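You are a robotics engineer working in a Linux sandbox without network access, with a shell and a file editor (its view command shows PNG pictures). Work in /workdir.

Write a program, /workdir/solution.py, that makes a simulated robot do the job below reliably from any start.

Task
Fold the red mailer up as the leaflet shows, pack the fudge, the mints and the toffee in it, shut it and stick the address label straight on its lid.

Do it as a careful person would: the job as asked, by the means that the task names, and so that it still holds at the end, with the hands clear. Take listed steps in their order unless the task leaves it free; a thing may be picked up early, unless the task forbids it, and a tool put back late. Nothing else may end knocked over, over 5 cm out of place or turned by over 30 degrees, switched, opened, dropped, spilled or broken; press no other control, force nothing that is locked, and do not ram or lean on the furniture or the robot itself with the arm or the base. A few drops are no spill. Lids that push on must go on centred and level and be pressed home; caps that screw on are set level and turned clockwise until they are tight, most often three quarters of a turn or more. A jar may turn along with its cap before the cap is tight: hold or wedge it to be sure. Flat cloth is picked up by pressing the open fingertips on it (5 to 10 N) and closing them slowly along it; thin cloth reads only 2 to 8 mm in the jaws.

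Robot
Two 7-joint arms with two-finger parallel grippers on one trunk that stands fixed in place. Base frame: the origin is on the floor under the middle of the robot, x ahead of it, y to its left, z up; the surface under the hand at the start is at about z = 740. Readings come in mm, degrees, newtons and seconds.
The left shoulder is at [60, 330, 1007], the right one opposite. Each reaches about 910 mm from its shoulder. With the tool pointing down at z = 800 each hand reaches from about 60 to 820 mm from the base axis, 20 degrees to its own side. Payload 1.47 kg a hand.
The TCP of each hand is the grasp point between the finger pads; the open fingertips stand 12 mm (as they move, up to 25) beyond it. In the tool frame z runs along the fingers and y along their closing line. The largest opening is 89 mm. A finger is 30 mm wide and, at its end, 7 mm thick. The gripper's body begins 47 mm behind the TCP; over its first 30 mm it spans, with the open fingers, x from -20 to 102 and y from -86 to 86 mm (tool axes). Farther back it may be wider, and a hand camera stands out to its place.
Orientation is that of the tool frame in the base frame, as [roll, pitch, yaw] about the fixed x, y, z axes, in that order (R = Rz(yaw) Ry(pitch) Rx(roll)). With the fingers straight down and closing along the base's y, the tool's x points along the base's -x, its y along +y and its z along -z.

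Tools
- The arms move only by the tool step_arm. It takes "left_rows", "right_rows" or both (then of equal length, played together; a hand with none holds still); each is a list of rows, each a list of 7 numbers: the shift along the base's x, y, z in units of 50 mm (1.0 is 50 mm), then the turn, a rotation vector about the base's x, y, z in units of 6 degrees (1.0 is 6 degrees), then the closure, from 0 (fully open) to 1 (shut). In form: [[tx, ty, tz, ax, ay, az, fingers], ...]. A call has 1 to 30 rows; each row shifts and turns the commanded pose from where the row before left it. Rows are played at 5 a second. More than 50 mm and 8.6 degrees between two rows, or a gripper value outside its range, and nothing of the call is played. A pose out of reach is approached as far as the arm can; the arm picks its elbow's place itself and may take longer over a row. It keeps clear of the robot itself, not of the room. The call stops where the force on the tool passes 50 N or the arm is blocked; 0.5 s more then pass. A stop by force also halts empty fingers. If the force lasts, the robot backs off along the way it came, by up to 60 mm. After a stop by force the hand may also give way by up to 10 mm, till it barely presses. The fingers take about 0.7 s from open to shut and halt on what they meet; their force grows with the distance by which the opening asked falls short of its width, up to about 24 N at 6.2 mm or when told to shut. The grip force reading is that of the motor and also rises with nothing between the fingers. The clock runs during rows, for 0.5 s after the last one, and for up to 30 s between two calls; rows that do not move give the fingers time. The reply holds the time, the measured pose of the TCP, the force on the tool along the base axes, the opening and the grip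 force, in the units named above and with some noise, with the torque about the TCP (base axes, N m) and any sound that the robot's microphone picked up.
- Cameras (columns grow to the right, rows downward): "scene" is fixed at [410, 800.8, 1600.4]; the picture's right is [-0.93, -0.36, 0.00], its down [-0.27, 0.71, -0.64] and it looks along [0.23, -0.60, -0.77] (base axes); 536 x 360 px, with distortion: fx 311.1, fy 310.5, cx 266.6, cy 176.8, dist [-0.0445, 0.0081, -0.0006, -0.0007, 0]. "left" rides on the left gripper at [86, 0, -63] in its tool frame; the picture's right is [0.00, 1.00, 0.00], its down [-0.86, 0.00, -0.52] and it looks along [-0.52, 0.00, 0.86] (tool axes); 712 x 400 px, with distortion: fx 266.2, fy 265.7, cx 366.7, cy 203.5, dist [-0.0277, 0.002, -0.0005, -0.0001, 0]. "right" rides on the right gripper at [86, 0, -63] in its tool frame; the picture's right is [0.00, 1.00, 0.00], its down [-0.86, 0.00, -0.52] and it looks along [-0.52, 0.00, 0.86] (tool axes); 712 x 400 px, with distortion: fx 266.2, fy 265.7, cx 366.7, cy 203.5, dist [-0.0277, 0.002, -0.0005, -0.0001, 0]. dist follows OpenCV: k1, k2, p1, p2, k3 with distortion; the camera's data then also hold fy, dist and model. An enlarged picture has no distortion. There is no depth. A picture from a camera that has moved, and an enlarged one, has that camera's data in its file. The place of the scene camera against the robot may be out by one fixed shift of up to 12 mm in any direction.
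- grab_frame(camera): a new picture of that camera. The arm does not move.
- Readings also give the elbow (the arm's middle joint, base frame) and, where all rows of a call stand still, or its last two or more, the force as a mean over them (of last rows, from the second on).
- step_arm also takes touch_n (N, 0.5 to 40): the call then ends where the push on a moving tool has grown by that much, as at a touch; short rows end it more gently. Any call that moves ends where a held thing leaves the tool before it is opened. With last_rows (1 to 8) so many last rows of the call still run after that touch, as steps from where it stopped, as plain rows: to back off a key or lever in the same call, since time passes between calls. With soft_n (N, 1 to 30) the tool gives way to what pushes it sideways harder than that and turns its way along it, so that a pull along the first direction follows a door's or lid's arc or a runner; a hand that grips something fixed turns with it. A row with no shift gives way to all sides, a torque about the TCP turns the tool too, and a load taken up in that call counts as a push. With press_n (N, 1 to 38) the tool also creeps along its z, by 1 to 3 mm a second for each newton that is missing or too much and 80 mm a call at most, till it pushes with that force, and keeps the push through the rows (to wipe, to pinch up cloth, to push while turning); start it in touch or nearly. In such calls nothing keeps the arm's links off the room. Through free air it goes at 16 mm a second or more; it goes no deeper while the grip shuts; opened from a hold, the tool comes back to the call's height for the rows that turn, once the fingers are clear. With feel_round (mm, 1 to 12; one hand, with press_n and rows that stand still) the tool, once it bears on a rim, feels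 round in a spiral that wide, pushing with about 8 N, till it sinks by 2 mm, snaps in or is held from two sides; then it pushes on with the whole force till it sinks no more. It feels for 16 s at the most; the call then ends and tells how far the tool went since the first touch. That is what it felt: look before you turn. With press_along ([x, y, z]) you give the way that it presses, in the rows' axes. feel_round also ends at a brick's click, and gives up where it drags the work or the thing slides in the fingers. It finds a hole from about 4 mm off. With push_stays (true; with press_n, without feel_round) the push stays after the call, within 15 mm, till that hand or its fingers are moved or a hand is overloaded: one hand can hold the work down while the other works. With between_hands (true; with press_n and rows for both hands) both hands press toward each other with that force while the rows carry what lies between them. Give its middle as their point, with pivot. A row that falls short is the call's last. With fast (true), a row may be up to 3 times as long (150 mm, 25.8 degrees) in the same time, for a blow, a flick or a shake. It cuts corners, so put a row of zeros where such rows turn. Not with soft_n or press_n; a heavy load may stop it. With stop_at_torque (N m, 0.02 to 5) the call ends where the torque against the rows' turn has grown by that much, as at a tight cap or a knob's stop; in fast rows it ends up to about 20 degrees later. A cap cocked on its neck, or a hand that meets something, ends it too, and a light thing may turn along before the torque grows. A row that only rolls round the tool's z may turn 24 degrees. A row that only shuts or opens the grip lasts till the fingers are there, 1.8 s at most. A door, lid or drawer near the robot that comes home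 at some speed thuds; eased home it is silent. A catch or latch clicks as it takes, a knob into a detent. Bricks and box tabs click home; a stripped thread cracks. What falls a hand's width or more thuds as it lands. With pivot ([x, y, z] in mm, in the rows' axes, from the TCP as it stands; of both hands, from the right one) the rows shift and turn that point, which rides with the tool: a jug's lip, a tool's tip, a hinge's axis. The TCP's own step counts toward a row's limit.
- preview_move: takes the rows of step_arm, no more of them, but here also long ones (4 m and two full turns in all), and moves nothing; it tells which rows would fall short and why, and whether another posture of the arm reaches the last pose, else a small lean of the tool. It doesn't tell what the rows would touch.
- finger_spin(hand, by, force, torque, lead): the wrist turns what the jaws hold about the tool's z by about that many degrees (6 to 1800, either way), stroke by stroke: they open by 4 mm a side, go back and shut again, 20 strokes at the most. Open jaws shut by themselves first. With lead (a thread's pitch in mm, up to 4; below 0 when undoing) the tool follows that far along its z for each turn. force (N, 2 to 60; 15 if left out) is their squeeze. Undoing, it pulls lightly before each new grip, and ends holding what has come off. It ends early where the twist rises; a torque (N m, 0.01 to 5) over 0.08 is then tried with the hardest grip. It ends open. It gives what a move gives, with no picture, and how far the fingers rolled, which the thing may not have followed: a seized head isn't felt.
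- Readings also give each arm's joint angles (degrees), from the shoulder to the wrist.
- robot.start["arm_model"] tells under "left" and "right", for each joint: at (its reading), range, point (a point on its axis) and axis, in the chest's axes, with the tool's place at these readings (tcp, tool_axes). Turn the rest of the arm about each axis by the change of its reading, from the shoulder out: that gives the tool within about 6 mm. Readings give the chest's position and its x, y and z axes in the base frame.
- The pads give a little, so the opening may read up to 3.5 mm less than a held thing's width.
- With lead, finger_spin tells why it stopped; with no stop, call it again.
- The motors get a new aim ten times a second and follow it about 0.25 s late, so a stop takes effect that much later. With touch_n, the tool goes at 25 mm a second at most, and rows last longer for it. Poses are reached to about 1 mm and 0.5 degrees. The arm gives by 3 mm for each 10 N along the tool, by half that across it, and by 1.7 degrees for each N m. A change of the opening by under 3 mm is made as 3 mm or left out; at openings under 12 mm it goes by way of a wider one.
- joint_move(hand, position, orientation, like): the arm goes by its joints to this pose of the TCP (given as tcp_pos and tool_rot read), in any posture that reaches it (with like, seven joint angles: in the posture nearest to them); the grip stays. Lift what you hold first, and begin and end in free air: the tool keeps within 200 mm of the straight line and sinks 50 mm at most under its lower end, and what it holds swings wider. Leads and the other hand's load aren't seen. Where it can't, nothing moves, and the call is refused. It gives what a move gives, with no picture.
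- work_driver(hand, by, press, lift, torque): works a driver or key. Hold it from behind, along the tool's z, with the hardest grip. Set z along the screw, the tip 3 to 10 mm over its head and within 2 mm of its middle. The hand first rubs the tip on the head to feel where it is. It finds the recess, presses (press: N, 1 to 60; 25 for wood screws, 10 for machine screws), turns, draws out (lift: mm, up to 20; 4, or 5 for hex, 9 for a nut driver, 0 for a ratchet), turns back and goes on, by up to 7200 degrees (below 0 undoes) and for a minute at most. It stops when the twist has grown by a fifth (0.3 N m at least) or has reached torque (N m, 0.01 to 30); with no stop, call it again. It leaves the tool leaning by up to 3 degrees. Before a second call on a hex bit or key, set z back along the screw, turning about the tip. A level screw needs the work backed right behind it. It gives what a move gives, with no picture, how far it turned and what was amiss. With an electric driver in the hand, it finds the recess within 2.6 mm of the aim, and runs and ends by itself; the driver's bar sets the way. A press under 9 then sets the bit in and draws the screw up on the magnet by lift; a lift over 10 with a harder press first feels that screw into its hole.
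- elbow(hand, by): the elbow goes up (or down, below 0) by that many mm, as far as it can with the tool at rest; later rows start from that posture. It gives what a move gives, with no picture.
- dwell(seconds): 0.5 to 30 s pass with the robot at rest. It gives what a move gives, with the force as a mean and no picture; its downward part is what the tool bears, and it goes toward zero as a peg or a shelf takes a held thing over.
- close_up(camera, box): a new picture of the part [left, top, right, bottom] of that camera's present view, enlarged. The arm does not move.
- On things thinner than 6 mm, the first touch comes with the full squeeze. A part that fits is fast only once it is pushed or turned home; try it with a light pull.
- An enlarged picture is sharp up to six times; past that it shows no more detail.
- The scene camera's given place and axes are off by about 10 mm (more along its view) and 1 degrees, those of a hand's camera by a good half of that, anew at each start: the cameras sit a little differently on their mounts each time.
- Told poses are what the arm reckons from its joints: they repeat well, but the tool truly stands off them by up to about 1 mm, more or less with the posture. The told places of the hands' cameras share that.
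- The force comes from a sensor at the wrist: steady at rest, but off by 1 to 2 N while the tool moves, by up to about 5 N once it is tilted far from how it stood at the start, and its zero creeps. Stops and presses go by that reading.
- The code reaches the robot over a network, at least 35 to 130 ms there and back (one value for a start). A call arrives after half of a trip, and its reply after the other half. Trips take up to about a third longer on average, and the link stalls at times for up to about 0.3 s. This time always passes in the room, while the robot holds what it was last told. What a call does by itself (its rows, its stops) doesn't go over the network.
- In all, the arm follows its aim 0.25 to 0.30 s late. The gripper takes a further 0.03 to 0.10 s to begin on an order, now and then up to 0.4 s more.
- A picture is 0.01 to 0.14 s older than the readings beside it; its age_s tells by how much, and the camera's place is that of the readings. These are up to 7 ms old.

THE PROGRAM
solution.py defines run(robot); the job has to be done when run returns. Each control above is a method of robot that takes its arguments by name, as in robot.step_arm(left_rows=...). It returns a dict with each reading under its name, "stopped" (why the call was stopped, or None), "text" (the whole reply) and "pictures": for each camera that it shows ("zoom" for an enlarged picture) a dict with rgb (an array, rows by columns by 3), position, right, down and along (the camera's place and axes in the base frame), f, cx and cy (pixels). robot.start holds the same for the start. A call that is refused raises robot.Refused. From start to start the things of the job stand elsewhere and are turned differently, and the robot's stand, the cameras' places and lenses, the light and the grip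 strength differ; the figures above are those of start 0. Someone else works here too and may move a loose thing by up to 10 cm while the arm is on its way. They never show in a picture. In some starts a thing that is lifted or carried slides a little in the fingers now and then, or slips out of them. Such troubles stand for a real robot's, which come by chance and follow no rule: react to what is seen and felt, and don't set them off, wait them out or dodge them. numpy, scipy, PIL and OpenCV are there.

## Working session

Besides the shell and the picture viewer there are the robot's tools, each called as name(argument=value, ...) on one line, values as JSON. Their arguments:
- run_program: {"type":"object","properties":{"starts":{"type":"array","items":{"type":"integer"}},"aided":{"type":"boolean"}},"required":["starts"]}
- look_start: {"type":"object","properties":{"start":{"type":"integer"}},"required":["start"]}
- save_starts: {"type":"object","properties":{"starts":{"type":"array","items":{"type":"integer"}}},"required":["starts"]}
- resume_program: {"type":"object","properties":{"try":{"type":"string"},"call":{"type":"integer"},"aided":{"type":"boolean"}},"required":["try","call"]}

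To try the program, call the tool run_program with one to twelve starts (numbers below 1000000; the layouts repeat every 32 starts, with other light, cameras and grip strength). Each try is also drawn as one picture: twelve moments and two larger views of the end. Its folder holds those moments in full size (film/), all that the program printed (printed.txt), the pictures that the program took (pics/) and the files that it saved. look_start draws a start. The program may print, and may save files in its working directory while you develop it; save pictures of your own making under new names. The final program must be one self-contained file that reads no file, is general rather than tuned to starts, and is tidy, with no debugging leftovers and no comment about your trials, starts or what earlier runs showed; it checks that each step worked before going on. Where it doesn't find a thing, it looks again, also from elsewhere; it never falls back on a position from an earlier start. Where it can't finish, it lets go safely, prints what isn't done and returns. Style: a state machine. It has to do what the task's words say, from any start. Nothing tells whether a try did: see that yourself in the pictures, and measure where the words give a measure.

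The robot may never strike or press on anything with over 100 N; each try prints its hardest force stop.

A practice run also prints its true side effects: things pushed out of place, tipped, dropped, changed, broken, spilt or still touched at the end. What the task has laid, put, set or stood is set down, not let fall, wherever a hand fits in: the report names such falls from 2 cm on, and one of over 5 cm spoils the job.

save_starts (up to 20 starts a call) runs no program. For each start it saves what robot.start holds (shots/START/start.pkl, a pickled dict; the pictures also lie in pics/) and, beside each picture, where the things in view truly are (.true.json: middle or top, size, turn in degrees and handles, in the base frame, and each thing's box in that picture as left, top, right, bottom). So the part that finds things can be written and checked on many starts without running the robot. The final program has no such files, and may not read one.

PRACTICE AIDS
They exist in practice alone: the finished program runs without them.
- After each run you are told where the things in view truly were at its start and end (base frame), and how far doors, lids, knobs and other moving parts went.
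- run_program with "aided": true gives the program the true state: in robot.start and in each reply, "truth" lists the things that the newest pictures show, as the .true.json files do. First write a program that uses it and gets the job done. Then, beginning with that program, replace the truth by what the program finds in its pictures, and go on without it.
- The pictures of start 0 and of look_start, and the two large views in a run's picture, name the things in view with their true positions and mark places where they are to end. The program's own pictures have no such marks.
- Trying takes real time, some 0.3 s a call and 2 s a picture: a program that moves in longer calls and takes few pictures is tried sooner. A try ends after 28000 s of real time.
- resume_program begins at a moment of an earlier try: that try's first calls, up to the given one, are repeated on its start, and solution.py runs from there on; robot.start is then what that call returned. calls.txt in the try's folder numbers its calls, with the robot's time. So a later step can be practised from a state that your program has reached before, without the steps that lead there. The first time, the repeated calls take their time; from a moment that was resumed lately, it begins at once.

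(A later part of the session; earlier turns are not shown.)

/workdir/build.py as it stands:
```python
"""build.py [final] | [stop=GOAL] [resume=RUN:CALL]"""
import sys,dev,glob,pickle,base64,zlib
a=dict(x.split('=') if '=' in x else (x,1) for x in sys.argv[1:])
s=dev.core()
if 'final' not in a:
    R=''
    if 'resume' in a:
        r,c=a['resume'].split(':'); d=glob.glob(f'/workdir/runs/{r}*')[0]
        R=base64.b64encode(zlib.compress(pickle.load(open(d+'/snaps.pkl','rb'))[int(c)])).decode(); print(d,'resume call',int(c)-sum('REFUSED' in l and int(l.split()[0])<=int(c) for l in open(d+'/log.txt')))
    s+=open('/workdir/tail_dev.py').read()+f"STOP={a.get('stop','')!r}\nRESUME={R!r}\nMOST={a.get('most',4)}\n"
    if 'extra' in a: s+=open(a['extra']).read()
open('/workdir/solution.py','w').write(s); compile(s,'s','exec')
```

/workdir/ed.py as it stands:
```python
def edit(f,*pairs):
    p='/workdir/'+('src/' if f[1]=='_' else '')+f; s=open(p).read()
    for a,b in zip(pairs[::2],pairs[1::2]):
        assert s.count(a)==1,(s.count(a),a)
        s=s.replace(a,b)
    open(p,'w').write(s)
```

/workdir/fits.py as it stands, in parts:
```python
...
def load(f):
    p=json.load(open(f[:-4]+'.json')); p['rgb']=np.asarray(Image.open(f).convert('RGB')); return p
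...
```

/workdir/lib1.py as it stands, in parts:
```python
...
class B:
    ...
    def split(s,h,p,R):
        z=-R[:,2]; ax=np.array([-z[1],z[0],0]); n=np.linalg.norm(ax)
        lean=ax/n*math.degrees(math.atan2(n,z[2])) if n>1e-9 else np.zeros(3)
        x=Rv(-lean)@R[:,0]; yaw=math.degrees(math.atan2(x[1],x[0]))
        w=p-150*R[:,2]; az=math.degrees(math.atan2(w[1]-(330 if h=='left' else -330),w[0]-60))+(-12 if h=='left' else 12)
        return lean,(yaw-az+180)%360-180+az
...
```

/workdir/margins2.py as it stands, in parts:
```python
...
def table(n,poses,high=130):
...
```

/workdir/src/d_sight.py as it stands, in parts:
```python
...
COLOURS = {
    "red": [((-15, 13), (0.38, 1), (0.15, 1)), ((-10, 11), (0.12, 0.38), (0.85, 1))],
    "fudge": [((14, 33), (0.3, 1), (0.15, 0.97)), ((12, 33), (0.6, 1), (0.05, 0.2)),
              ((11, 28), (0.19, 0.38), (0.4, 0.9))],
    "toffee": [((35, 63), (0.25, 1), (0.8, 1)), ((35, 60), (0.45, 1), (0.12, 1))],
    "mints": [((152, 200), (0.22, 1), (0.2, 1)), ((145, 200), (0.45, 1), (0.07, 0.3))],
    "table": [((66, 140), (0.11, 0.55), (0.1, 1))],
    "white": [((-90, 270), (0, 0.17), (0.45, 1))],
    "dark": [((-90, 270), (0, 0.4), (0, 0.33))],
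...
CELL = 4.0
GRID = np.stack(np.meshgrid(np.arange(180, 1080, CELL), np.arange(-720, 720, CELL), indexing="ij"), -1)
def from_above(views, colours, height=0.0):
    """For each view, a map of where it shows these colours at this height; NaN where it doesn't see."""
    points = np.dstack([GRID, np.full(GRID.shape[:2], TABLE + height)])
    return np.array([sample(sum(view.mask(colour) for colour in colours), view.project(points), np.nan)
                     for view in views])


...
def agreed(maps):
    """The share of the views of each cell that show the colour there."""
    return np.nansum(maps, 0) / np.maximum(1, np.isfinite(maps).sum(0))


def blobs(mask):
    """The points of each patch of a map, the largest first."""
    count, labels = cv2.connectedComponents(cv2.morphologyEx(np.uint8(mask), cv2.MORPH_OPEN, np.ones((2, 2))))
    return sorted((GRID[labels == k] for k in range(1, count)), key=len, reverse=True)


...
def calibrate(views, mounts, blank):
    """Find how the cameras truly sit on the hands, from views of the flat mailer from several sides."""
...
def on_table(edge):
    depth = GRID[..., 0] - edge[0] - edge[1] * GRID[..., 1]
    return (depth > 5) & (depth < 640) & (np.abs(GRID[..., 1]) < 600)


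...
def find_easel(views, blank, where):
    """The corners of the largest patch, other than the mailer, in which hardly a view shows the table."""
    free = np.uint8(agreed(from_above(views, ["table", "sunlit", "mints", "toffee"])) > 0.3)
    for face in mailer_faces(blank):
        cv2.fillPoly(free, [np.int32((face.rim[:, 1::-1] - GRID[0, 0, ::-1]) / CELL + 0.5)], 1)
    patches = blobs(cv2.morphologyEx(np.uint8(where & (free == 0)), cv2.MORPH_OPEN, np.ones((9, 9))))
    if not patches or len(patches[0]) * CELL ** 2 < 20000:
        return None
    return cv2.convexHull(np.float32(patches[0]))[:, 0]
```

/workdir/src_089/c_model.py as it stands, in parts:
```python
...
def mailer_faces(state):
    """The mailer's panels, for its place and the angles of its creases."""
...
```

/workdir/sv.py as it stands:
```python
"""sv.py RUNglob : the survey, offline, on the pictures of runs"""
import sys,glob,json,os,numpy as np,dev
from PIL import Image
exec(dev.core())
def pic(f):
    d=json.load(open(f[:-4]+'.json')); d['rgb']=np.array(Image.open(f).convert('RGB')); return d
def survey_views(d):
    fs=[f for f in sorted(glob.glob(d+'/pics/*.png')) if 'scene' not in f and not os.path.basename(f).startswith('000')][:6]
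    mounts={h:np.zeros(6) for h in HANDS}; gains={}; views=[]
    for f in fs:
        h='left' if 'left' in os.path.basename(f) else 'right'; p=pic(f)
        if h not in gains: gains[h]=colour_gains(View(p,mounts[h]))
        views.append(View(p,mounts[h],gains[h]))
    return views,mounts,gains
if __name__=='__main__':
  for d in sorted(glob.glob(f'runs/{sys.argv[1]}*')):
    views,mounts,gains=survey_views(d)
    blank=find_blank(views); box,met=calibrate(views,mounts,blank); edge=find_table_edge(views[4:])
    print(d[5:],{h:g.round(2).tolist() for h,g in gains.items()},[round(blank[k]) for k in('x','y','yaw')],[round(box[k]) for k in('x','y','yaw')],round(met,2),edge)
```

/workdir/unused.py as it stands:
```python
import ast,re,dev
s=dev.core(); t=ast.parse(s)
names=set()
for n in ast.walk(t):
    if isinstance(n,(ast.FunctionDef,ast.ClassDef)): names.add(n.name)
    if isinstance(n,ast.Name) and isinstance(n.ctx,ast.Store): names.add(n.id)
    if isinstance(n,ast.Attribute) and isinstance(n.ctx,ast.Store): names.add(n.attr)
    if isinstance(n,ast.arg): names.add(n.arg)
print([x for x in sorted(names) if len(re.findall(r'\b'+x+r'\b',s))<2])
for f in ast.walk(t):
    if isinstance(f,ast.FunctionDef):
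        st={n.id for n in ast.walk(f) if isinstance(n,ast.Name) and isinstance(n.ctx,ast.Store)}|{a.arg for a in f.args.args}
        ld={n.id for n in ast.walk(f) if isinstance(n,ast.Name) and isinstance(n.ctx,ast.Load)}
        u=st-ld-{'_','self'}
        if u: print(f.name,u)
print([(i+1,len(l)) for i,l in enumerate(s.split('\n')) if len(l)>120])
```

```bash
cd /workdir; cat > te2.py <<'E'
import sv,glob,sys,os,pickle,numpy as np,cv2
from sv import *
from multiprocessing import Pool
old={r[0]:r for r in pickle.load(open('easels.pkl','rb'))}
COLOURS['b1']=[((66,140),(0.14,0.55),(0.1,1))]
COLOURS['b2']=[((66,140),(0.17,0.55),(0.1,1))]
COLOURS['b3']=[((76,140),(0.11,0.55),(0.1,1))]
COLOURS['b4']=[((66,140),(0.16,0.55),(0.1,1)),((66,140),(0.11,0.55),(0.75,1))]
def one(d):
    views,mounts,gains=survey_views(d)
    r=old[d[5:]]
    calibrate(views,mounts,r[2])
    return (*r,[from_above(views,[b,"sunlit", "mints", "toffee"]).astype(np.float16) for b in('b1','b2','b3','b4')])
if __name__=='__main__':
    with Pool(2) as p: out=p.map(one,['runs/'+k for k in old])
    pickle.dump(out,open('easels2.pkl','wb'))
E
time python3 te2.py
cat > te3.py <<'E'
import sv,pickle
from sv import *
def fe(maps,blank,where):
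    free=np.uint8(agreed(maps.astype(np.float32)) > 0.3)
    for face in mailer_faces(blank):
        cv2.fillPoly(free, [np.int32((face.rim[:, 1::-1] - GRID[0, 0, ::-1]) / CELL + 0.5)], 1)
    patches = blobs(cv2.morphologyEx(np.uint8(where & (free == 0)), cv2.MORPH_OPEN, np.ones((9, 9))))
    return cv2.convexHull(np.float32(patches[0]))[:, 0]
for n,maps,box,edge,bs in sorted(pickle.load(open('easels2.pkl','rb')),key=lambda r:int(r[0].split('start')[1])%32):
    hs=[fe(m,box,on_table(edge)) for m in [maps]+bs]
    a=[cv2.contourArea(h) for h in hs]
    if max(a)-min(a)>3500: print(int(n.split('start')[1])%32,n[9:],*[f"{int(cv2.contourArea(h)/1000)}k {h.min(0).astype(int).tolist()} {int(h[:,1].max())} |" for h in hs])
E
python3 te3.py
```

```text
1 417 119k [492, 132] 600 | 127k [492, 132] 600 | 139k [492, 128] 600 | 120k [492, 128] 600 | 136k [492, 128] 600 |
1 225 120k [496, 128] 600 | 122k [496, 128] 600 | 126k [492, 128] 600 | 122k [492, 128] 600 | 122k [492, 128] 600 |
6 422 32k [692, 144] 332 | 94k [688, 140] 600 | 95k [688, 140] 600 | 44k [692, 144] 364 | 95k [688, 140] 600 |
7 231 79k [748, 116] 588 | 82k [748, 112] 600 | 83k [748, 112] 600 | 81k [748, 116] 600 | 83k [748, 112] 600 |
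22 438 72k [740, 56] 532 | 82k [740, 56] 560 | 83k [740, 52] 560 | 82k [740, 52] 560 | 83k [740, 52] 560 |
26 442 107k [732, 72] 588 | 112k [720, 72] 600 | 114k [720, 68] 600 | 110k [724, 72] 600 | 113k [720, 72] 600 |
real	0m26.305s
user	0m40.866s
sys	0m1.374s
```

```bash
cd /workdir; PYTHONPATH=. python3 - <<'E'
from ed import edit
edit('d_sight.py',
'''    "white": [''','''    "green": [((66, 140), (0.14, 0.55), (0.1, 1))],
    "white": [''',
'''    """The corners of the largest patch, other than the mailer, in which hardly a view shows the table."""
    free = np.uint8(agreed(from_above(views, ["table", "sunlit", "mints", "toffee"])) > 0.3)''',
'''    """The corners of the largest patch, other than the mailer, in which hardly a view shows the table.

    Only a clear green counts, since the leaflet's paper takes on a tinge of it.
    """
    free = np.uint8(agreed(from_above(views, ["green", "sunlit", "mints", "toffee"])) > 0.3)''')
E
python3 unused.py; python3 build.py most=12; timeout 500 python3 dry.py 3 2>&1 | tail -4
```

```text
['__call__']
[]
The mailer is packed, shut and labelled.
3 calls 254 clock 692 reposes 22 B 513 40 {'pack:rroom': 3} 15s
```

run_program(starts=[274,424,467,454,442,428,422,400,417,438])

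```text
start 274: the program ran to its end; ended at 832 s after 359 calls; force stops 0; side effects: none; picture: runs/095_start274/film.png
truly, at the start (base frame, mm): red mailer middle [520.0, 41.0, 741.0], turned -116.0 degrees; fudge middle [670.0, 250.0, 749.0], turned -27.0 degrees; red mailer inside top [523.0, 40.0, 743.0], turned -116.0 degrees; mints middle [476.0, 449.0, 749.0], turned 121.0 degrees; toffee middle [629.0, -434.0, 749.0], turned -47.0 degrees; address label middle [695.0, -229.0, 810.0], turned -74.0 degrees; label stand middle [704.0, -227.0, 775.0], turned -74.0 degrees; red mailer right lid wing middle [629.0, -137.0, 741.0], turned to 0.0 degrees (shut 90.0, open 0.0); red mailer right back ear middle [543.0, -110.0, 741.0], turned to 0.0 degrees (shut 90.0, open 0.0); red mailer right inner wall middle [435.0, -136.0, 741.0], turned to 0.0 degrees (shut 90.0, open 0.0); red mailer right wall top middle [449.0, -107.0, 741.0], turned to 0.0 degrees (shut 90.0, open 0.0); red mailer right outer wall middle [463.0, -78.0, 741.0], turned to -0.0 degrees (shut 90.0, open 0.0); red mailer left front ear middle [496.0, 192.0, 741.0], turned to -0.0 degrees (shut 90.0, open 0.0); red mailer lid middle [677.0, -34.0, 741.0], turned to -0.0 degrees (shut 90.0, open 0.0); red mailer tuck flap middle [752.0, -70.0, 741.0], turned to -0.0 degrees (shut 90.0, open 0.0); red mailer back wall middle [599.0, 3.0, 741.0], turned to -0.0 degrees (shut 90.0, open 0.0)
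truly, at the end (base frame, mm): address label middle [458.0, -48.0, 799.0], turned -88.0 degrees; red mailer right wall top middle [461.0, -129.0, 799.0], turned to 90.5 degrees (shut 90.0, open 0.0); red mailer right outer wall middle [461.0, -133.0, 771.0], turned to 89.5 degrees (shut 90.0, open 0.0); red mailer right lid wing middle [461.0, -121.0, 776.0], turned to 89.7 degrees (shut 90.0, open 0.0); red mailer right inner wall middle [461.0, -125.0, 771.0], turned to 88.8 degrees (shut 90.0, open 0.0); red mailer left wall top middle [454.0, 71.0, 799.0], turned to 91.2 degrees (shut 90.0, open 0.0); red mailer left outer wall middle [454.0, 74.0, 771.0], turned to 89.5 degrees (shut 90.0, open 0.0); red mailer left lid wing middle [455.0, 63.0, 776.0], turned to 90.1 degrees (shut 90.0, open 0.0); red mailer left inner wall middle [455.0, 67.0, 771.0], turned to 88.1 degrees (shut 90.0, open 0.0); red mailer lid middle [458.0, -29.0, 797.0], turned to 91.5 degrees (shut 90.0, open 0.0); red mailer front wall middle [398.0, -31.0, 770.0], turned to 89.4 degrees (shut 90.0, open 0.0); red mailer tuck flap middle [402.0, -31.0, 769.0], turned to 88.0 degrees (shut 90.0, open 0.0); red mailer back wall middle [516.0, -27.0, 771.0], turned to 90.8 degrees (shut 90.0, open 0.0); label stand middle [704.0, -227.0, 775.0], turned -74.0 degrees
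truly, parts that move: red mailer right lid wing turns from 90 (shut) to 0 (open) degrees: 0 at the start, 0 to 172 on the way, 89.7 at the end; red mailer right back ear turns from 90 (shut) to 0 (open) degrees: 0 at the start, -69.6 to 172 on the way, 89.5 at the end; red mailer right inner wall turns from 90 (shut) to 0 (open) degrees: 0 at the start, 0 to 99 on the way, 88.8 at the end; red mailer right wall top turns from 90 (shut) to 0 (open) degrees: 0 at the start, -0.5 to 95.7 on the way, 90.5 at the end; red mailer right outer wall turns from 90 (shut) to 0 (open) degrees: -0 at the start, -0 to 90.5 on the way, 89.5 at the end; red mailer left front ear turns from 90 (shut) to 0 (open) degrees: -0 at the start, -74.8 to 172 on the way, 89.5 at the end; red mailer lid turns from 90 (shut) to 0 (open) degrees: -0 at the start, -0 to 91.5 on the way, 91.5 at the end; red mailer tuck flap turns from 90 (shut) to 0 (open) degrees: -0 at the start, -1.5 to 99.3 on the way, 88 at the end
0 0s survey
9 10s clear_table
20 36s clear_table
20 36s place_blank
     met[82, 90, 94, 90] (452,-19,-92)
50 80s lift_lid
     met[90] (448,-20,-94) back=42
64 121s crease_back
     met[97] (441,-18,-91) back=92 Lbe=-34 Rbe=-36
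87 179s crease_front
     met[96] (440,-17,-94) front=85 Lfe=-36 Rfe=-36
108 234s fold_ears
     met[86, 95] (461,-30,-90) Rfe=90 Rbe=89
134 300s fold_ears
     met[93] (462,-30,-89) Lfe=90 Lbe=90
157 361s fold_side
     met[90] (460,-29,-88) front=90 Louter=90 Ltop=86 Linner=94
185 425s fold_side
     met[87] (461,-28,-88) Router=90 Rtop=86 Rinner=94
213 492s pack
     met[90] (460,-29,-88)
232 533s pack
     met[90] (461,-28,-88)
256 579s pack
     met[90] (461,-27,-88)
273 614s fold_wing
     met[86] (463,-28,-88) Rwing=83
289 655s fold_wing
     met[86] (466,-28,-87) Lwing=105
305 696s shut_lid
     met[85] (461,-28,-87) lid=90 flap=74
325 750s stick_label
     met[97] (460,-29,-88)
355 818s check_label
     met[87] (458,-30,-87)
The mailer is packed, shut and labelled.
end 359 831.6

start 424: the program ran to its end; ended at 847 s after 364 calls; force stops 0; side effects: none; picture: runs/095_start424/film.png
truly, at the start (base frame, mm): red mailer middle [574.0, -49.0, 741.0], turned -90.0 degrees; fudge middle [543.0, 264.0, 749.0], turned -101.0 degrees; red mailer inside top [578.0, -49.0, 743.0], turned -90.0 degrees; mints middle [727.0, 363.0, 749.0], turned -54.0 degrees; toffee middle [529.0, -382.0, 749.0], turned -35.0 degrees; address label middle [757.0, -364.0, 810.0], turned -117.0 degrees; red mailer left front ear middle [486.0, 76.0, 741.0], turned to -0.0 degrees (shut 90.0, open 0.0); red mailer right front ear middle [488.0, -176.0, 741.0], turned to -0.0 degrees (shut 90.0, open 0.0); red mailer left inner wall middle [572.0, 147.0, 741.0], turned to 0.0 degrees (shut 90.0, open 0.0); red mailer left wall top middle [573.0, 115.0, 741.0], turned to 0.0 degrees (shut 90.0, open 0.0); red mailer left outer wall middle [573.0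, 83.0, 741.0], turned to -0.0 degrees (shut 90.0, open 0.0); red mailer front wall middle [486.0, -50.0, 741.0], turned to 0.0 degrees (shut 90.0, open 0.0); red mailer right outer wall middle [574.0, -182.0, 741.0], turned to -0.0 degrees (shut 90.0, open 0.0); red mailer right wall top middle [575.0, -214.0, 741.0], turned to 0.0 degrees (shut 90.0, open 0.0); red mailer right inner wall middle [575.0, -246.0, 741.0], turned to 0.0 degrees (shut 90.0, open 0.0); red mailer left back ear middle [659.0, 77.0, 741.0], turned to 0.0 degrees (shut 90.0, open 0.0)
truly, at the end (base frame, mm): address label middle [514.0, -21.0, 799.0], turned -93.0 degrees; red mailer right wall top middle [511.0, -101.0, 800.0], turned to 90.1 degrees (shut 90.0, open 0.0); red mailer left wall top middle [519.0, 99.0, 800.0], turned to 89.3 degrees (shut 90.0, open 0.0); red mailer right outer wall middle [511.0, -105.0, 771.0], turned to 89.5 degrees (shut 90.0, open 0.0); red mailer right lid wing middle [511.0, -93.0, 776.0], turned to 90.1 degrees (shut 90.0, open 0.0); red mailer right inner wall middle [511.0, -97.0, 771.0], turned to 89.2 degrees (shut 90.0, open 0.0); red mailer left outer wall middle [519.0, 102.0, 771.0], turned to 89.5 degrees (shut 90.0, open 0.0); red mailer left lid wing middle [519.0, 91.0, 776.0], turned to 90.2 degrees (shut 90.0, open 0.0); red mailer left inner wall middle [519.0, 95.0, 771.0], turned to 90.0 degrees (shut 90.0, open 0.0); red mailer lid middle [516.0, -1.0, 797.0], turned to 91.5 degrees (shut 90.0, open 0.0); red mailer front wall middle [456.0, 1.0, 770.0], turned to 89.4 degrees (shut 90.0, open 0.0); red mailer tuck flap middle [459.0, 1.0, 769.0], turned to 88.0 degrees (shut 90.0, open 0.0); red mailer back wall middle [573.0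, -4.0, 771.0], turned to 90.8 degrees (shut 90.0, open 0.0)
truly, parts that move: red mailer left front ear turns from 90 (shut) to 0 (open) degrees: -0 at the start, -67.7 to 172 on the way, 89.5 at the end; red mailer right front ear turns from 90 (shut) to 0 (open) degrees: -0 at the start, -67.7 to 172 on the way, 89.5 at the end; red mailer left inner wall turns from 90 (shut) to 0 (open) degrees: 0 at the start, 0 to 110.7 on the way, 90 at the end; red mailer left wall top turns from 90 (shut) to 0 (open) degrees: 0 at the start, -0.5 to 94.2 on the way, 89.3 at the end; red mailer left outer wall turns from 90 (shut) to 0 (open) degrees: -0 at the start, -0.1 to 90.4 on the way, 89.5 at the end; red mailer front wall turns from 90 (shut) to 0 (open) degrees: 0 at the start, -4.6 to 158.6 on the way, 89.4 at the end; red mailer right outer wall turns from 90 (shut) to 0 (open) degrees: -0 at the start, -0 to 90.4 on the way, 89.5 at the end; red mailer right wall top turns from 90 (shut) to 0 (open) degrees: 0 at the start, 0 to 96.1 on the way, 90.1 at the end
0 0s survey
9 10s clear_table
20 37s clear_table
20 37s place_blank
     met[86, 86, 91, 90] (502,-0,-89)
50 78s lift_lid
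     met[80] (501,2,-88) back=43
64 120s crease_back
     met[84] (493,1,-91) back=88 Lbe=-27 Rbe=-22
80 160s crease_front
     met[90] (486,-3,-86) front=83 Lfe=-33 Rfe=-32
99 212s fold_ears
     met[83, 90] (515,0,-90) Rfe=89 Rbe=90
125 282s fold_ears
     met[86] (515,-0,-90) Lfe=90 Lbe=90
148 345s fold_side
     met[83] (517,-1,-91) front=89 Louter=90 Ltop=86 Linner=94
183 424s fold_side
     met[85] (522,-1,-91) Router=90 Rtop=86 Rinner=94
218 502s pack
     met[88] (522,-1,-91)
237 543s pack
     met[87] (522,-1,-91)
261 589s pack
     met[88] (522,-1,-91)
278 625s fold_wing
     met[85] (523,-2,-91) Rwing=76
294 667s fold_wing
     met[83] (527,-1,-92) Lwing=95
310 711s shut_lid
     met[97] (518,-1,-93) lid=88 flap=74
330 763s stick_label
     met[96] (519,-1,-93)
360 832s check_label
     met[97] (515,-2,-93) Rbe=84
The mailer is packed, shut and labelled.
end 364 846.8

start 467: the program ran to its end; ended at 897 s after 391 calls; force stops 0; side effects: none; picture: runs/095_start467/film.png
truly, at the start (base frame, mm): red mailer middle [528.0, -42.0, 741.0], turned -59.0 degrees; fudge middle [504.0, 286.0, 749.0], turned -42.0 degrees; red mailer inside top [531.0, -40.0, 743.0], turned -59.0 degrees; mints middle [627.0, 278.0, 749.0], turned -154.0 degrees; toffee middle [470.0, -464.0, 749.0], turned 143.0 degrees; address label middle [630.0, -412.0, 810.0], turned -76.0 degrees; label stand middle [639.0, -410.0, 775.0], turned -76.0 degrees; red mailer right front ear middle [518.0, -195.0, 741.0], turned to -0.0 degrees (shut 90.0, open 0.0); red mailer left inner wall middle [426.0, 126.0, 741.0], turned to 0.0 degrees (shut 90.0, open 0.0); red mailer left wall top middle [443.0, 99.0, 741.0], turned to 0.0 degrees (shut 90.0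, open 0.0); red mailer right inner wall middle [629.0, -211.0, 741.0], turned to 0.0 degrees (shut 90.0, open 0.0); red mailer left outer wall middle [459.0, 71.0, 741.0], turned to -0.0 degrees (shut 90.0, open 0.0); red mailer right wall top middle [613.0, -183.0, 741.0], turned to 0.0 degrees (shut 90.0, open 0.0); red mailer left back ear middle [537.0, 111.0, 741.0], turned to 0.0 degrees (shut 90.0, open 0.0); red mailer right outer wall middle [596.0, -156.0, 741.0], turned to -0.0 degrees (shut 90.0, open 0.0); red mailer left front ear middle [388.0, 21.0, 741.0], turned to -0.0 degrees (shut 90.0, open 0.0)
truly, at the end (base frame, mm): address label middle [452.0, -20.0, 799.0], turned -94.0 degrees; red mailer right wall top middle [444.0, -99.0, 800.0], turned to 89.1 degrees (shut 90.0, open 0.0); red mailer left wall top middle [455.0, 101.0, 800.0], turned to 88.4 degrees (shut 90.0, open 0.0); red mailer right outer wall middle [444.0, -103.0, 771.0], turned to 89.5 degrees (shut 90.0, open 0.0); red mailer left outer wall middle [455.0, 104.0, 771.0], turned to 89.5 degrees (shut 90.0, open 0.0); red mailer right lid wing middle [445.0, -91.0, 776.0], turned to 90.0 degrees (shut 90.0, open 0.0); red mailer left lid wing middle [455.0, 93.0, 776.0], turned to 90.1 degrees (shut 90.0, open 0.0); red mailer right inner wall middle [444.0, -95.0, 771.0], turned to 90.2 degrees (shut 90.0, open 0.0); red mailer left inner wall middle [455.0, 97.0, 771.0], turned to 90.9 degrees (shut 90.0, open 0.0); red mailer lid middle [451.0, 1.0, 797.0], turned to 91.5 degrees (shut 90.0, open 0.0); red mailer front wall middle [391.0, 4.0, 770.0], turned to 89.4 degrees (shut 90.0, open 0.0); label stand middle [639.0, -410.0, 775.0], turned -76.0 degrees; red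 mailer back wall middle [508.0, -2.0, 771.0], turned to 90.8 degrees (shut 90.0, open 0.0)
truly, parts that move: red mailer right front ear turns from 90 (shut) to 0 (open) degrees: -0 at the start, -73 to 172 on the way, 89.5 at the end; red mailer left inner wall turns from 90 (shut) to 0 (open) degrees: 0 at the start, 0 to 109.6 on the way, 90.9 at the end; red mailer left wall top turns from 90 (shut) to 0 (open) degrees: 0 at the start, -0.5 to 95.2 on the way, 88.4 at the end; red mailer right inner wall turns from 90 (shut) to 0 (open) degrees: 0 at the start, 0 to 106.2 on the way, 90.2 at the end; red mailer left outer wall turns from 90 (shut) to 0 (open) degrees: -0 at the start, -0.1 to 90.4 on the way, 89.5 at the end; red mailer right wall top turns from 90 (shut) to 0 (open) degrees: 0 at the start, 0 to 95.2 on the way, 89.1 at the end; red mailer left back ear turns from 90 (shut) to 0 (open) degrees: 0 at the start, -39 to 167.8 on the way, 89.5 at the end; red mailer right outer wall turns from 90 (shut) to 0 (open) degrees: -0 at the start, -0 to 90.5 on the way, 89.5 at the end
0 0s survey
9 10s clear_table
20 36s clear_table
20 36s place_blank
     met[87, 88, 88, 95, 93] (450,1,-89)
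61 93s lift_lid
     met[85] (445,3,-87) back=42
75 135s crease_back
     met[89] (439,1,-89) back=85 Lbe=-19 Rbe=-18
90 173s crease_front
     met[87] (433,3,-93) front=83 Lfe=-35 Rfe=-34
111 228s fold_ears
     met[81, 85] (459,-0,-91) Rfe=89 Rbe=89
139 297s fold_ears
     met[82] (459,-1,-91) Lfe=90 Lbe=90
162 361s fold_side
     met[82] (461,-2,-92) front=89 Louter=90 Ltop=86 Linner=94
200 446s fold_side
     met[83] (461,-2,-92) Router=90 Rtop=86 Rinner=94
230 513s pack
     met[86] (462,-2,-92)
248 551s pack
     met[82] (462,-2,-92)
272 597s pack
pack: the fingers don't get round the mints
278 612s recover
     met[83] (462,-2,-92)
284 642s pack
     met[81] (462,-2,-92)
305 683s fold_wing
     met[86] (461,-0,-93) Rwing=90
321 724s fold_wing
     met[85] (464,-1,-93) Lwing=96
337 765s shut_lid
     met[95] (453,1,-94) back=91 lid=89 flap=88
357 817s stick_label
     met[99] (454,1,-94)
387 885s check_label
     met[94] (449,1,-94)
The mailer is packed, shut and labelled.
end 391 897.5

start 454: the program ran to its end; ended at 883 s after 382 calls; force stops 0; side effects: none; picture: runs/095_start454/film.png
truly, at the start (base frame, mm): red mailer middle [463.0, -13.0, 741.0], turned -87.0 degrees; fudge middle [530.0, 397.0, 749.0], turned 70.0 degrees; red mailer inside top [467.0, -13.0, 743.0], turned -87.0 degrees; mints middle [548.0, 286.0, 749.0], turned -75.0 degrees; toffee middle [424.0, -340.0, 749.0], turned -51.0 degrees; address label middle [585.0, -328.0, 810.0], turned -88.0 degrees; red mailer right inner wall middle [473.0, -210.0, 741.0], turned to 0.0 degrees (shut 90.0, open 0.0); red mailer right wall top middle [471.0, -178.0, 741.0], turned to 0.0 degrees (shut 90.0, open 0.0); red mailer right outer wall middle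 [470.0, -146.0, 741.0], turned to -0.0 degrees (shut 90.0, open 0.0); red mailer left inner wall middle [452.0, 183.0, 741.0], turned to 0.0 degrees (shut 90.0, open 0.0); red mailer right front ear middle [383.0, -144.0, 741.0], turned to -0.0 degrees (shut 90.0, open 0.0); red mailer left wall top middle [454.0, 151.0, 741.0], turned to 0.0 degrees (shut 90.0, open 0.0); red mailer right back ear middle [556.0, -135.0, 741.0], turned to 0.0 degrees (shut 90.0, open 0.0); red mailer left outer wall middle [456.0, 119.0, 741.0], turned to -0.0 degrees (shut 90.0, open 0.0); label stand middle [594.0, -328.0, 775.0], turned -88.0 degrees; red mailer left back ear middle [543.0, 117.0, 741.0], turned to 0.0 degrees (shut 90.0, open 0.0)
truly, at the end (base frame, mm): address label middle [446.0, 11.0, 799.0], turned -90.0 degrees; red mailer left wall top middle [443.0, 130.0, 800.0], turned to 87.2 degrees (shut 90.0, open 0.0); red mailer left outer wall middle [443.0, 133.0, 771.0], turned to 89.5 degrees (shut 90.0, open 0.0); red mailer left lid wing middle [443.0, 121.0, 776.0], turned to 89.9 degrees (shut 90.0, open 0.0); red mailer left inner wall middle [443.0, 126.0, 771.0], turned to 92.1 degrees (shut 90.0, open 0.0); red mailer right wall top middle [445.0, -71.0, 800.0], turned to 89.6 degrees (shut 90.0, open 0.0); label stand middle [594.0, -328.0, 775.0], turned -89.0 degrees; red mailer right outer wall middle [445.0, -74.0, 771.0], turned to 89.5 degrees (shut 90.0, open 0.0); red mailer right lid wing middle [445.0, -63.0, 776.0], turned to 90.1 degrees (shut 90.0, open 0.0); red mailer right inner wall middle [445.0, -67.0, 771.0], turned to 89.7 degrees (shut 90.0, open 0.0); red mailer lid middle [445.0, 29.0, 797.0], turned to 91.5 degrees (shut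 90.0, open 0.0); red mailer front wall middle [385.0, 29.0, 770.0], turned to 89.4 degrees (shut 90.0, open 0.0); red mailer back wall middle [502.0, 30.0, 771.0], turned to 90.8 degrees (shut 90.0, open 0.0)
truly, parts that move: red mailer right inner wall turns from 90 (shut) to 0 (open) degrees: 0 at the start, 0 to 109.9 on the way, 89.7 at the end; red mailer right wall top turns from 90 (shut) to 0 (open) degrees: 0 at the start, 0 to 95.7 on the way, 89.6 at the end; red mailer right outer wall turns from 90 (shut) to 0 (open) degrees: -0 at the start, -0 to 90.4 on the way, 89.5 at the end; red mailer left inner wall turns from 90 (shut) to 0 (open) degrees: 0 at the start, 0 to 108.3 on the way, 92.1 at the end; red mailer right front ear turns from 90 (shut) to 0 (open) degrees: -0 at the start, -76.5 to 172 on the way, 89.5 at the end; red mailer left wall top turns from 90 (shut) to 0 (open) degrees: 0 at the start, -0.5 to 88.3 on the way, 87.2 at the end; red mailer right back ear turns from 90 (shut) to 0 (open) degrees: 0 at the start, -39 to 169 on the way, 89.5 at the end; red mailer left outer wall turns from 90 (shut) to 0 (open) degrees: -0 at the start, -0 to 90.4 on the way, 89.5 at the end
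0 0s survey
9 10s clear_table
20 37s clear_table
31 56s clear_table
31 56s place_blank
     met[97, 94, 96, 96] (352,-0,-89)
61 98s lift_lid
     met[86] (348,-1,-87) back=42
77 144s crease_back
     met[92] (340,-3,-89) back=86 Lbe=-19 Rbe=-19
96 195s crease_front
     met[94] (339,-0,-92) front=85 Lfe=-37 Rfe=-36
117 250s fold_ears
     met[83, 88] (447,31,-90) Rfe=89 Rbe=89
145 322s fold_ears
     met[90] (448,31,-90) Lfe=90 Lbe=89
168 384s fold_side
     met[79] (449,30,-90) Louter=90 Ltop=86 Linner=94
201 458s fold_side
     met[87] (453,30,-89) Router=90 Rtop=86 Rinner=94
236 538s pack
     met[92] (453,31,-89)
255 578s pack
     met[90] (453,31,-89)
279 625s pack
     met[87] (452,30,-89)
296 661s fold_wing
     met[85] (455,30,-89) Rwing=70
312 703s fold_wing
     met[80] (457,29,-89) Lwing=89
328 747s shut_lid
     met[96] (446,31,-89) lid=89 flap=74
348 799s stick_label
     met[93] (446,32,-89)
378 869s check_label
     met[95] (444,30,-89)
The mailer is packed, shut and labelled.
end 382 883.0

start 442: the program ran to its end; ended at 954 s after 405 calls; force stops 0; side effects: none; picture: runs/095_start442/film.png
truly, at the start (base frame, mm): red mailer middle [436.0, -88.0, 741.0], turned -83.0 degrees; fudge middle [440.0, 352.0, 749.0], turned -116.0 degrees; red mailer inside top [440.0, -88.0, 743.0], turned -83.0 degrees; mints middle [634.0, 150.0, 749.0], turned 111.0 degrees; toffee middle [737.0, -238.0, 749.0], turned 58.0 degrees; address label middle [578.0, -375.0, 810.0], turned -68.0 degrees; red mailer left wall top middle [417.0, 75.0, 741.0], turned to 0.0 degrees (shut 90.0, open 0.0); red mailer left inner wall middle [413.0, 107.0, 741.0], turned to 0.0 degrees (shut 90.0, open 0.0); red mailer left outer wall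 middle [421.0, 43.0, 741.0], turned to -0.0 degrees (shut 90.0, open 0.0); red mailer left back ear middle [507.0, 47.0, 741.0], turned to 0.0 degrees (shut 90.0, open 0.0); label stand middle [586.0, -371.0, 775.0], turned -68.0 degrees; red mailer right back ear middle [536.0, -204.0, 741.0], turned to 0.0 degrees (shut 90.0, open 0.0); red mailer right inner wall middle [458.0, -284.0, 741.0], turned to 0.0 degrees (shut 90.0, open 0.0); red mailer right wall top middle [455.0, -252.0, 741.0], turned to 0.0 degrees (shut 90.0, open 0.0); red mailer right outer wall middle [451.0, -220.0, 741.0], turned to -0.0 degrees (shut 90.0, open 0.0); red mailer right lid wing middle [623.0, -181.0, 741.0], turned to 0.0 degrees (shut 90.0, open 0.0)
truly, at the end (base frame, mm): address label middle [416.0, -17.0, 799.0], turned -89.0 degrees; red mailer left wall top middle [411.0, 103.0, 800.0], turned to 85.6 degrees (shut 90.0, open 0.0); red mailer right wall top middle [413.0, -98.0, 800.0], turned to 89.8 degrees (shut 90.0, open 0.0); red mailer left outer wall middle [411.0, 106.0, 771.0], turned to 89.5 degrees (shut 90.0, open 0.0); red mailer left lid wing middle [411.0, 93.0, 776.0], turned to 95.0 degrees (shut 90.0, open 0.0); red mailer right outer wall middle [413.0, -101.0, 771.0], turned to 89.5 degrees (shut 90.0, open 0.0); red mailer left inner wall middle [411.0, 99.0, 772.0], turned to 93.7 degrees (shut 90.0, open 0.0); red mailer right lid wing middle [413.0, -89.0, 776.0], turned to 90.0 degrees (shut 90.0, open 0.0); red mailer right inner wall middle [413.0, -94.0, 771.0], turned to 89.5 degrees (shut 90.0, open 0.0); label stand middle [586.0, -371.0, 775.0], turned -68.0 degrees; red mailer lid middle [412.0, 3.0, 797.0], turned to 91.5 degrees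 (shut 90.0, open 0.0); red mailer front wall middle [352.0, 2.0, 770.0], turned to 89.4 degrees (shut 90.0, open 0.0); red mailer back wall middle [470.0, 3.0, 771.0], turned to 90.8 degrees (shut 90.0, open 0.0)
truly, parts that move: red mailer left wall top turns from 90 (shut) to 0 (open) degrees: 0 at the start, -0.5 to 87 on the way, 85.6 at the end; red mailer left inner wall turns from 90 (shut) to 0 (open) degrees: 0 at the start, 0 to 107.7 on the way, 93.7 at the end; red mailer left outer wall turns from 90 (shut) to 0 (open) degrees: -0 at the start, -0.2 to 90.5 on the way, 89.5 at the end; red mailer left back ear turns from 90 (shut) to 0 (open) degrees: 0 at the start, -42.1 to 169.4 on the way, 89.5 at the end; red mailer right back ear turns from 90 (shut) to 0 (open) degrees: 0 at the start, -42.1 to 168 on the way, 89.5 at the end; red mailer right inner wall turns from 90 (shut) to 0 (open) degrees: 0 at the start, 0 to 108.4 on the way, 89.5 at the end; red mailer right wall top turns from 90 (shut) to 0 (open) degrees: 0 at the start, 0 to 97.5 on the way, 89.8 at the end; red mailer right outer wall turns from 90 (shut) to 0 (open) degrees: -0 at the start, -0 to 90.4 on the way, 89.5 at the end
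0 0s survey
9 10s clear_table
20 40s clear_table
31 57s clear_table
31 57s place_blank
     met[97, 97, 97, 97] (402,-1,-90)
61 100s lift_lid
     met[88] (399,0,-88) back=43
75 144s crease_back
     met[91] (394,-0,-90) back=87 Lbe=-22 Rbe=-22
90 183s crease_front
     met[89] (391,2,-92) front=85 Lfe=-38 Rfe=-36
109 237s fold_ears
     met[83, 90] (413,1,-90) Rfe=89 Rbe=90
135 304s fold_ears
     met[85] (413,2,-89) Lfe=90 Lbe=90
158 370s fold_side
     met[80] (414,1,-89) Louter=90 Ltop=86 Linner=94
186 437s fold_side
     met[83] (419,1,-89) Router=90 Rtop=86 Rinner=94
221 518s pack
     met[80] (419,1,-89)
240 559s pack
251 576s pack
     met[82] (419,1,-89)
273 621s pack
pack: the fingers haven't got the mints
280 635s recover
     met[78] (419,1,-89)
284 652s pack
     met[84] (419,1,-89)
303 690s fold_wing
     met[81] (420,1,-88) Rwing=76
319 733s fold_wing
     met[71] (424,1,-88) Lwing=68
335 775s fold_wing
     met[80] (425,2,-89) Lwing=98
351 818s shut_lid
     met[97] (416,3,-89) front=90 lid=89 flap=88
371 872s stick_label
     met[98] (416,3,-90)
401 941s check_label
     met[96] (412,1,-89)
The mailer is packed, shut and labelled.
end 405 953.8

start 428: the program ran to its end; ended at 850 s after 366 calls; force stops 0; side effects: none; picture: runs/095_start428/film.png
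truly, at the start (base frame, mm): red mailer middle [540.0, 12.0, 741.0], turned -73.0 degrees; fudge middle [686.0, 240.0, 749.0], turned 158.0 degrees; red mailer inside top [544.0, 13.0, 743.0], turned -73.0 degrees; mints middle [635.0, 387.0, 749.0], turned -16.0 degrees; toffee middle [614.0, -410.0, 749.0], turned -42.0 degrees; address label middle [797.0, -299.0, 810.0], turned -116.0 degrees; red mailer left back ear middle [584.0, 158.0, 741.0], turned to 0.0 degrees (shut 90.0, open 0.0); red mailer left wall top middle [490.0, 169.0, 741.0], turned to 0.0 degrees (shut 90.0, open 0.0); red mailer left inner wall middle [481.0, 199.0, 741.0], turned to 0.0 degrees (shut 90.0, open 0.0); red mailer left outer wall middle [500.0, 138.0, 741.0], turned to -0.0 degrees (shut 90.0, open 0.0); red mailer left lid wing middle [673.0, 173.0, 741.0], turned to 0.0 degrees (shut 90.0, open 0.0); red mailer right inner wall middle [599.0, -176.0, 741.0], turned to 0.0 degrees (shut 90.0, open 0.0); red mailer right wall top middle [589.0, -145.0, 741.0], turned to 0.0 degrees (shut 90.0, open 0.0); red mailer back wall middle [624.0, 38.0, 741.0], turned to -0.0 degrees (shut 90.0, open 0.0); red mailer left front ear middle [419.0, 106.0, 741.0], turned to -0.0 degrees (shut 90.0, open 0.0); red mailer right front ear middle [495.0, -134.0, 741.0], turned to -0.0 degrees (shut 90.0, open 0.0)
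truly, at the end (base frame, mm): address label middle [508.0, -22.0, 799.0], turned -91.0 degrees; red mailer right wall top middle [504.0, -101.0, 800.0], turned to 90.4 degrees (shut 90.0, open 0.0); red mailer left wall top middle [509.0, 99.0, 800.0], turned to 89.5 degrees (shut 90.0, open 0.0); red mailer right outer wall middle [504.0, -104.0, 771.0], turned to 89.5 degrees (shut 90.0, open 0.0); red mailer right lid wing middle [505.0, -93.0, 776.0], turned to 90.2 degrees (shut 90.0, open 0.0); red mailer left outer wall middle [509.0, 103.0, 771.0], turned to 89.5 degrees (shut 90.0, open 0.0); red mailer right inner wall middle [504.0, -97.0, 771.0], turned to 88.9 degrees (shut 90.0, open 0.0); red mailer left lid wing middle [509.0, 91.0, 776.0], turned to 90.0 degrees (shut 90.0, open 0.0); red mailer left inner wall middle [509.0, 95.0, 771.0], turned to 89.8 degrees (shut 90.0, open 0.0); red mailer lid middle [507.0, -1.0, 797.0], turned to 91.5 degrees (shut 90.0, open 0.0); red mailer front wall middle [447.0, 0.0, 770.0], turned to 89.4 degrees (shut 90.0, open 0.0); red mailer tuck flap middle [450.0, 0.0, 769.0], turned to 88.0 degrees (shut 90.0, open 0.0); red mailer back wall middle [565.0, -2.0, 771.0], turned to 90.8 degrees (shut 90.0, open 0.0)
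truly, parts that move: red mailer left back ear turns from 90 (shut) to 0 (open) degrees: 0 at the start, -44.3 to 167 on the way, 89.5 at the end; red mailer left wall top turns from 90 (shut) to 0 (open) degrees: 0 at the start, -0.6 to 90.5 on the way, 89.5 at the end; red mailer left inner wall turns from 90 (shut) to 0 (open) degrees: 0 at the start, 0 to 103.3 on the way, 89.8 at the end; red mailer left outer wall turns from 90 (shut) to 0 (open) degrees: -0 at the start, -0.1 to 90.5 on the way, 89.5 at the end; red mailer left lid wing turns from 90 (shut) to 0 (open) degrees: 0 at the start, 0 to 172 on the way, 90 at the end; red mailer right inner wall turns from 90 (shut) to 0 (open) degrees: 0 at the start, -0.1 to 100.1 on the way, 88.9 at the end; red mailer right wall top turns from 90 (shut) to 0 (open) degrees: 0 at the start, 0 to 94.3 on the way, 90.4 at the end; red mailer back wall turns from 90 (shut) to 0 (open) degrees: -0 at the start, -0.4 to 153.9 on the way, 90.8 at the end
0 0s survey
9 10s clear_table
20 36s clear_table
20 36s place_blank
     met[99, 99, 99, 99, 99] (502,-0,-89)
59 90s lift_lid
     met[91] (500,1,-88) back=43
73 132s crease_back
     met[96] (493,-0,-90) back=88 Lbe=-22 Rbe=-22
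91 177s crease_front
     met[96] (484,-3,-87) front=84 Lfe=-34 Rfe=-34
110 229s fold_ears
     met[83, 95] (512,0,-90) Rfe=89 Rbe=90
136 295s fold_ears
     met[92] (513,0,-90) Lfe=89 Lbe=90
159 358s fold_side
     met[87] (514,0,-90) front=90 Louter=90 Ltop=86 Linner=94
187 423s fold_side
     met[89] (514,1,-90) Router=90 Rtop=86 Rinner=94
216 490s pack
     met[95] (514,1,-90)
235 531s pack
     met[94] (514,1,-90)
259 579s pack
     met[92] (514,1,-90)
278 619s fold_wing
     met[89] (517,1,-90) Rwing=74
294 662s fold_wing
     met[90] (519,1,-90) Lwing=91
310 704s shut_lid
     met[84] (508,1,-91) lid=89 flap=74
330 759s stick_label
     met[96] (508,-0,-91)
362 835s check_label
     met[82] (506,-0,-91)
The mailer is packed, shut and labelled.
end 366 849.5

start 422: the program ran to its end; ended at 910 s after 392 calls; force stops 0; side effects: none; picture: runs/095_start422/film.png
truly, at the start (base frame, mm): red mailer middle [463.0, -13.0, 741.0], turned -87.0 degrees; fudge middle [530.0, 397.0, 749.0], turned 70.0 degrees; red mailer inside top [467.0, -13.0, 743.0], turned -87.0 degrees; mints middle [548.0, 286.0, 749.0], turned -75.0 degrees; toffee middle [424.0, -340.0, 749.0], turned -51.0 degrees; address label middle [585.0, -328.0, 810.0], turned -88.0 degrees; label stand middle [594.0, -328.0, 775.0], turned -88.0 degrees; red mailer right inner wall middle [473.0, -210.0, 741.0], turned to 0.0 degrees (shut 90.0, open 0.0); red mailer left inner wall middle [452.0, 183.0, 741.0], turned to 0.0 degrees (shut 90.0, open 0.0); red mailer left wall top middle [454.0, 151.0, 741.0], turned to 0.0 degrees (shut 90.0, open 0.0); red mailer left outer wall middle [456.0, 119.0, 741.0], turned to -0.0 degrees (shut 90.0, open 0.0);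 red mailer right wall top middle [471.0, -178.0, 741.0], turned to 0.0 degrees (shut 90.0, open 0.0); red mailer left front ear middle [370.0, 108.0, 741.0], turned to -0.0 degrees (shut 90.0, open 0.0); red mailer right back ear middle [556.0, -135.0, 741.0], turned to 0.0 degrees (shut 90.0, open 0.0); red mailer left back ear middle [543.0, 117.0, 741.0], turned to 0.0 degrees (shut 90.0, open 0.0); red mailer right outer wall middle [470.0, -146.0, 741.0], turned to -0.0 degrees (shut 90.0, open 0.0)
truly, at the end (base frame, mm): address label middle [446.0, 8.0, 799.0], turned -93.0 degrees; red mailer left wall top middle [450.0, 131.0, 800.0], turned to 86.4 degrees (shut 90.0, open 0.0); red mailer left outer wall middle [450.0, 134.0, 771.0], turned to 89.5 degrees (shut 90.0, open 0.0); red mailer left lid wing middle [450.0, 123.0, 776.0], turned to 90.4 degrees (shut 90.0, open 0.0); red mailer left inner wall middle [449.0, 127.0, 771.0], turned to 92.9 degrees (shut 90.0, open 0.0); red mailer right wall top middle [441.0, -69.0, 800.0], turned to 89.9 degrees (shut 90.0, open 0.0); label stand middle [594.0, -328.0, 775.0], turned -88.0 degrees; red mailer right outer wall middle [441.0, -73.0, 771.0], turned to 89.5 degrees (shut 90.0, open 0.0); red mailer right lid wing middle [442.0, -61.0, 776.0], turned to 90.2 degrees (shut 90.0, open 0.0); red mailer right inner wall middle [441.0, -66.0, 771.0], turned to 89.4 degrees (shut 90.0, open 0.0); red mailer lid middle [446.0, 31.0, 797.0], turned to 91.5 degrees (shut 90.0, open 0.0); red mailer front wall middle [386.0, 33.0, 770.0], turned to 89.4 degrees (shut 90.0, open 0.0); red mailer back wall middle [504.0, 28.0, 771.0], turned to 90.8 degrees (shut 90.0, open 0.0)
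truly, parts that move: red mailer right inner wall turns from 90 (shut) to 0 (open) degrees: 0 at the start, 0 to 110.2 on the way, 89.4 at the end; red mailer left inner wall turns from 90 (shut) to 0 (open) degrees: 0 at the start, 0 to 108.9 on the way, 92.9 at the end; red mailer left wall top turns from 90 (shut) to 0 (open) degrees: 0 at the start, -0.5 to 87.5 on the way, 86.4 at the end; red mailer left outer wall turns from 90 (shut) to 0 (open) degrees: -0 at the start, -0.1 to 90.4 on the way, 89.5 at the end; red mailer right wall top turns from 90 (shut) to 0 (open) degrees: 0 at the start, 0 to 94.4 on the way, 89.9 at the end; red mailer left front ear turns from 90 (shut) to 0 (open) degrees: -0 at the start, -75.9 to 172 on the way, 89.5 at the end; red mailer right back ear turns from 90 (shut) to 0 (open) degrees: 0 at the start, -39.4 to 168.9 on the way, 89.5 at the end; red mailer left back ear turns from 90 (shut) to 0 (open) degrees: 0 at the start, -39.4 to 168.8 on the way, 89.5 at the end
0 0s survey
9 10s clear_table
20 38s clear_table
31 56s clear_table
31 56s place_blank
     met[99, 99, 99, 100] (357,-0,-90)
61 98s lift_lid
     met[92] (353,1,-88) back=43
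77 143s crease_back
     met[91] (345,-0,-91) back=86 Lbe=-18 Rbe=-18
92 182s crease_front
     met[92] (346,-2,-87) front=85 Lfe=-36 Rfe=-36
111 235s fold_ears
     met[82, 94] (449,30,-90) Rfe=90 Rbe=89
137 302s fold_ears
     met[92] (449,29,-91) Lfe=91 Lbe=90
160 364s fold_side
     met[83] (450,29,-91) Louter=90 Ltop=86 Linner=94
193 438s fold_side
     met[84] (453,28,-91) Router=90 Rtop=86 Rinner=94
228 517s pack
pack: the fudge slipped out
238 538s recover
     met[88] (453,28,-91)
244 563s pack
     met[88] (453,28,-91)
265 603s pack
     met[87] (453,28,-91)
289 651s pack
     met[87] (453,28,-91)
306 687s fold_wing
     met[90] (453,29,-92) Rwing=94
322 729s fold_wing
     met[83] (456,29,-92) Lwing=76
338 771s shut_lid
     met[96] (447,32,-93) lid=88 flap=74
358 825s stick_label
     met[98] (448,31,-92)
388 896s check_label
     met[95] (446,30,-93)
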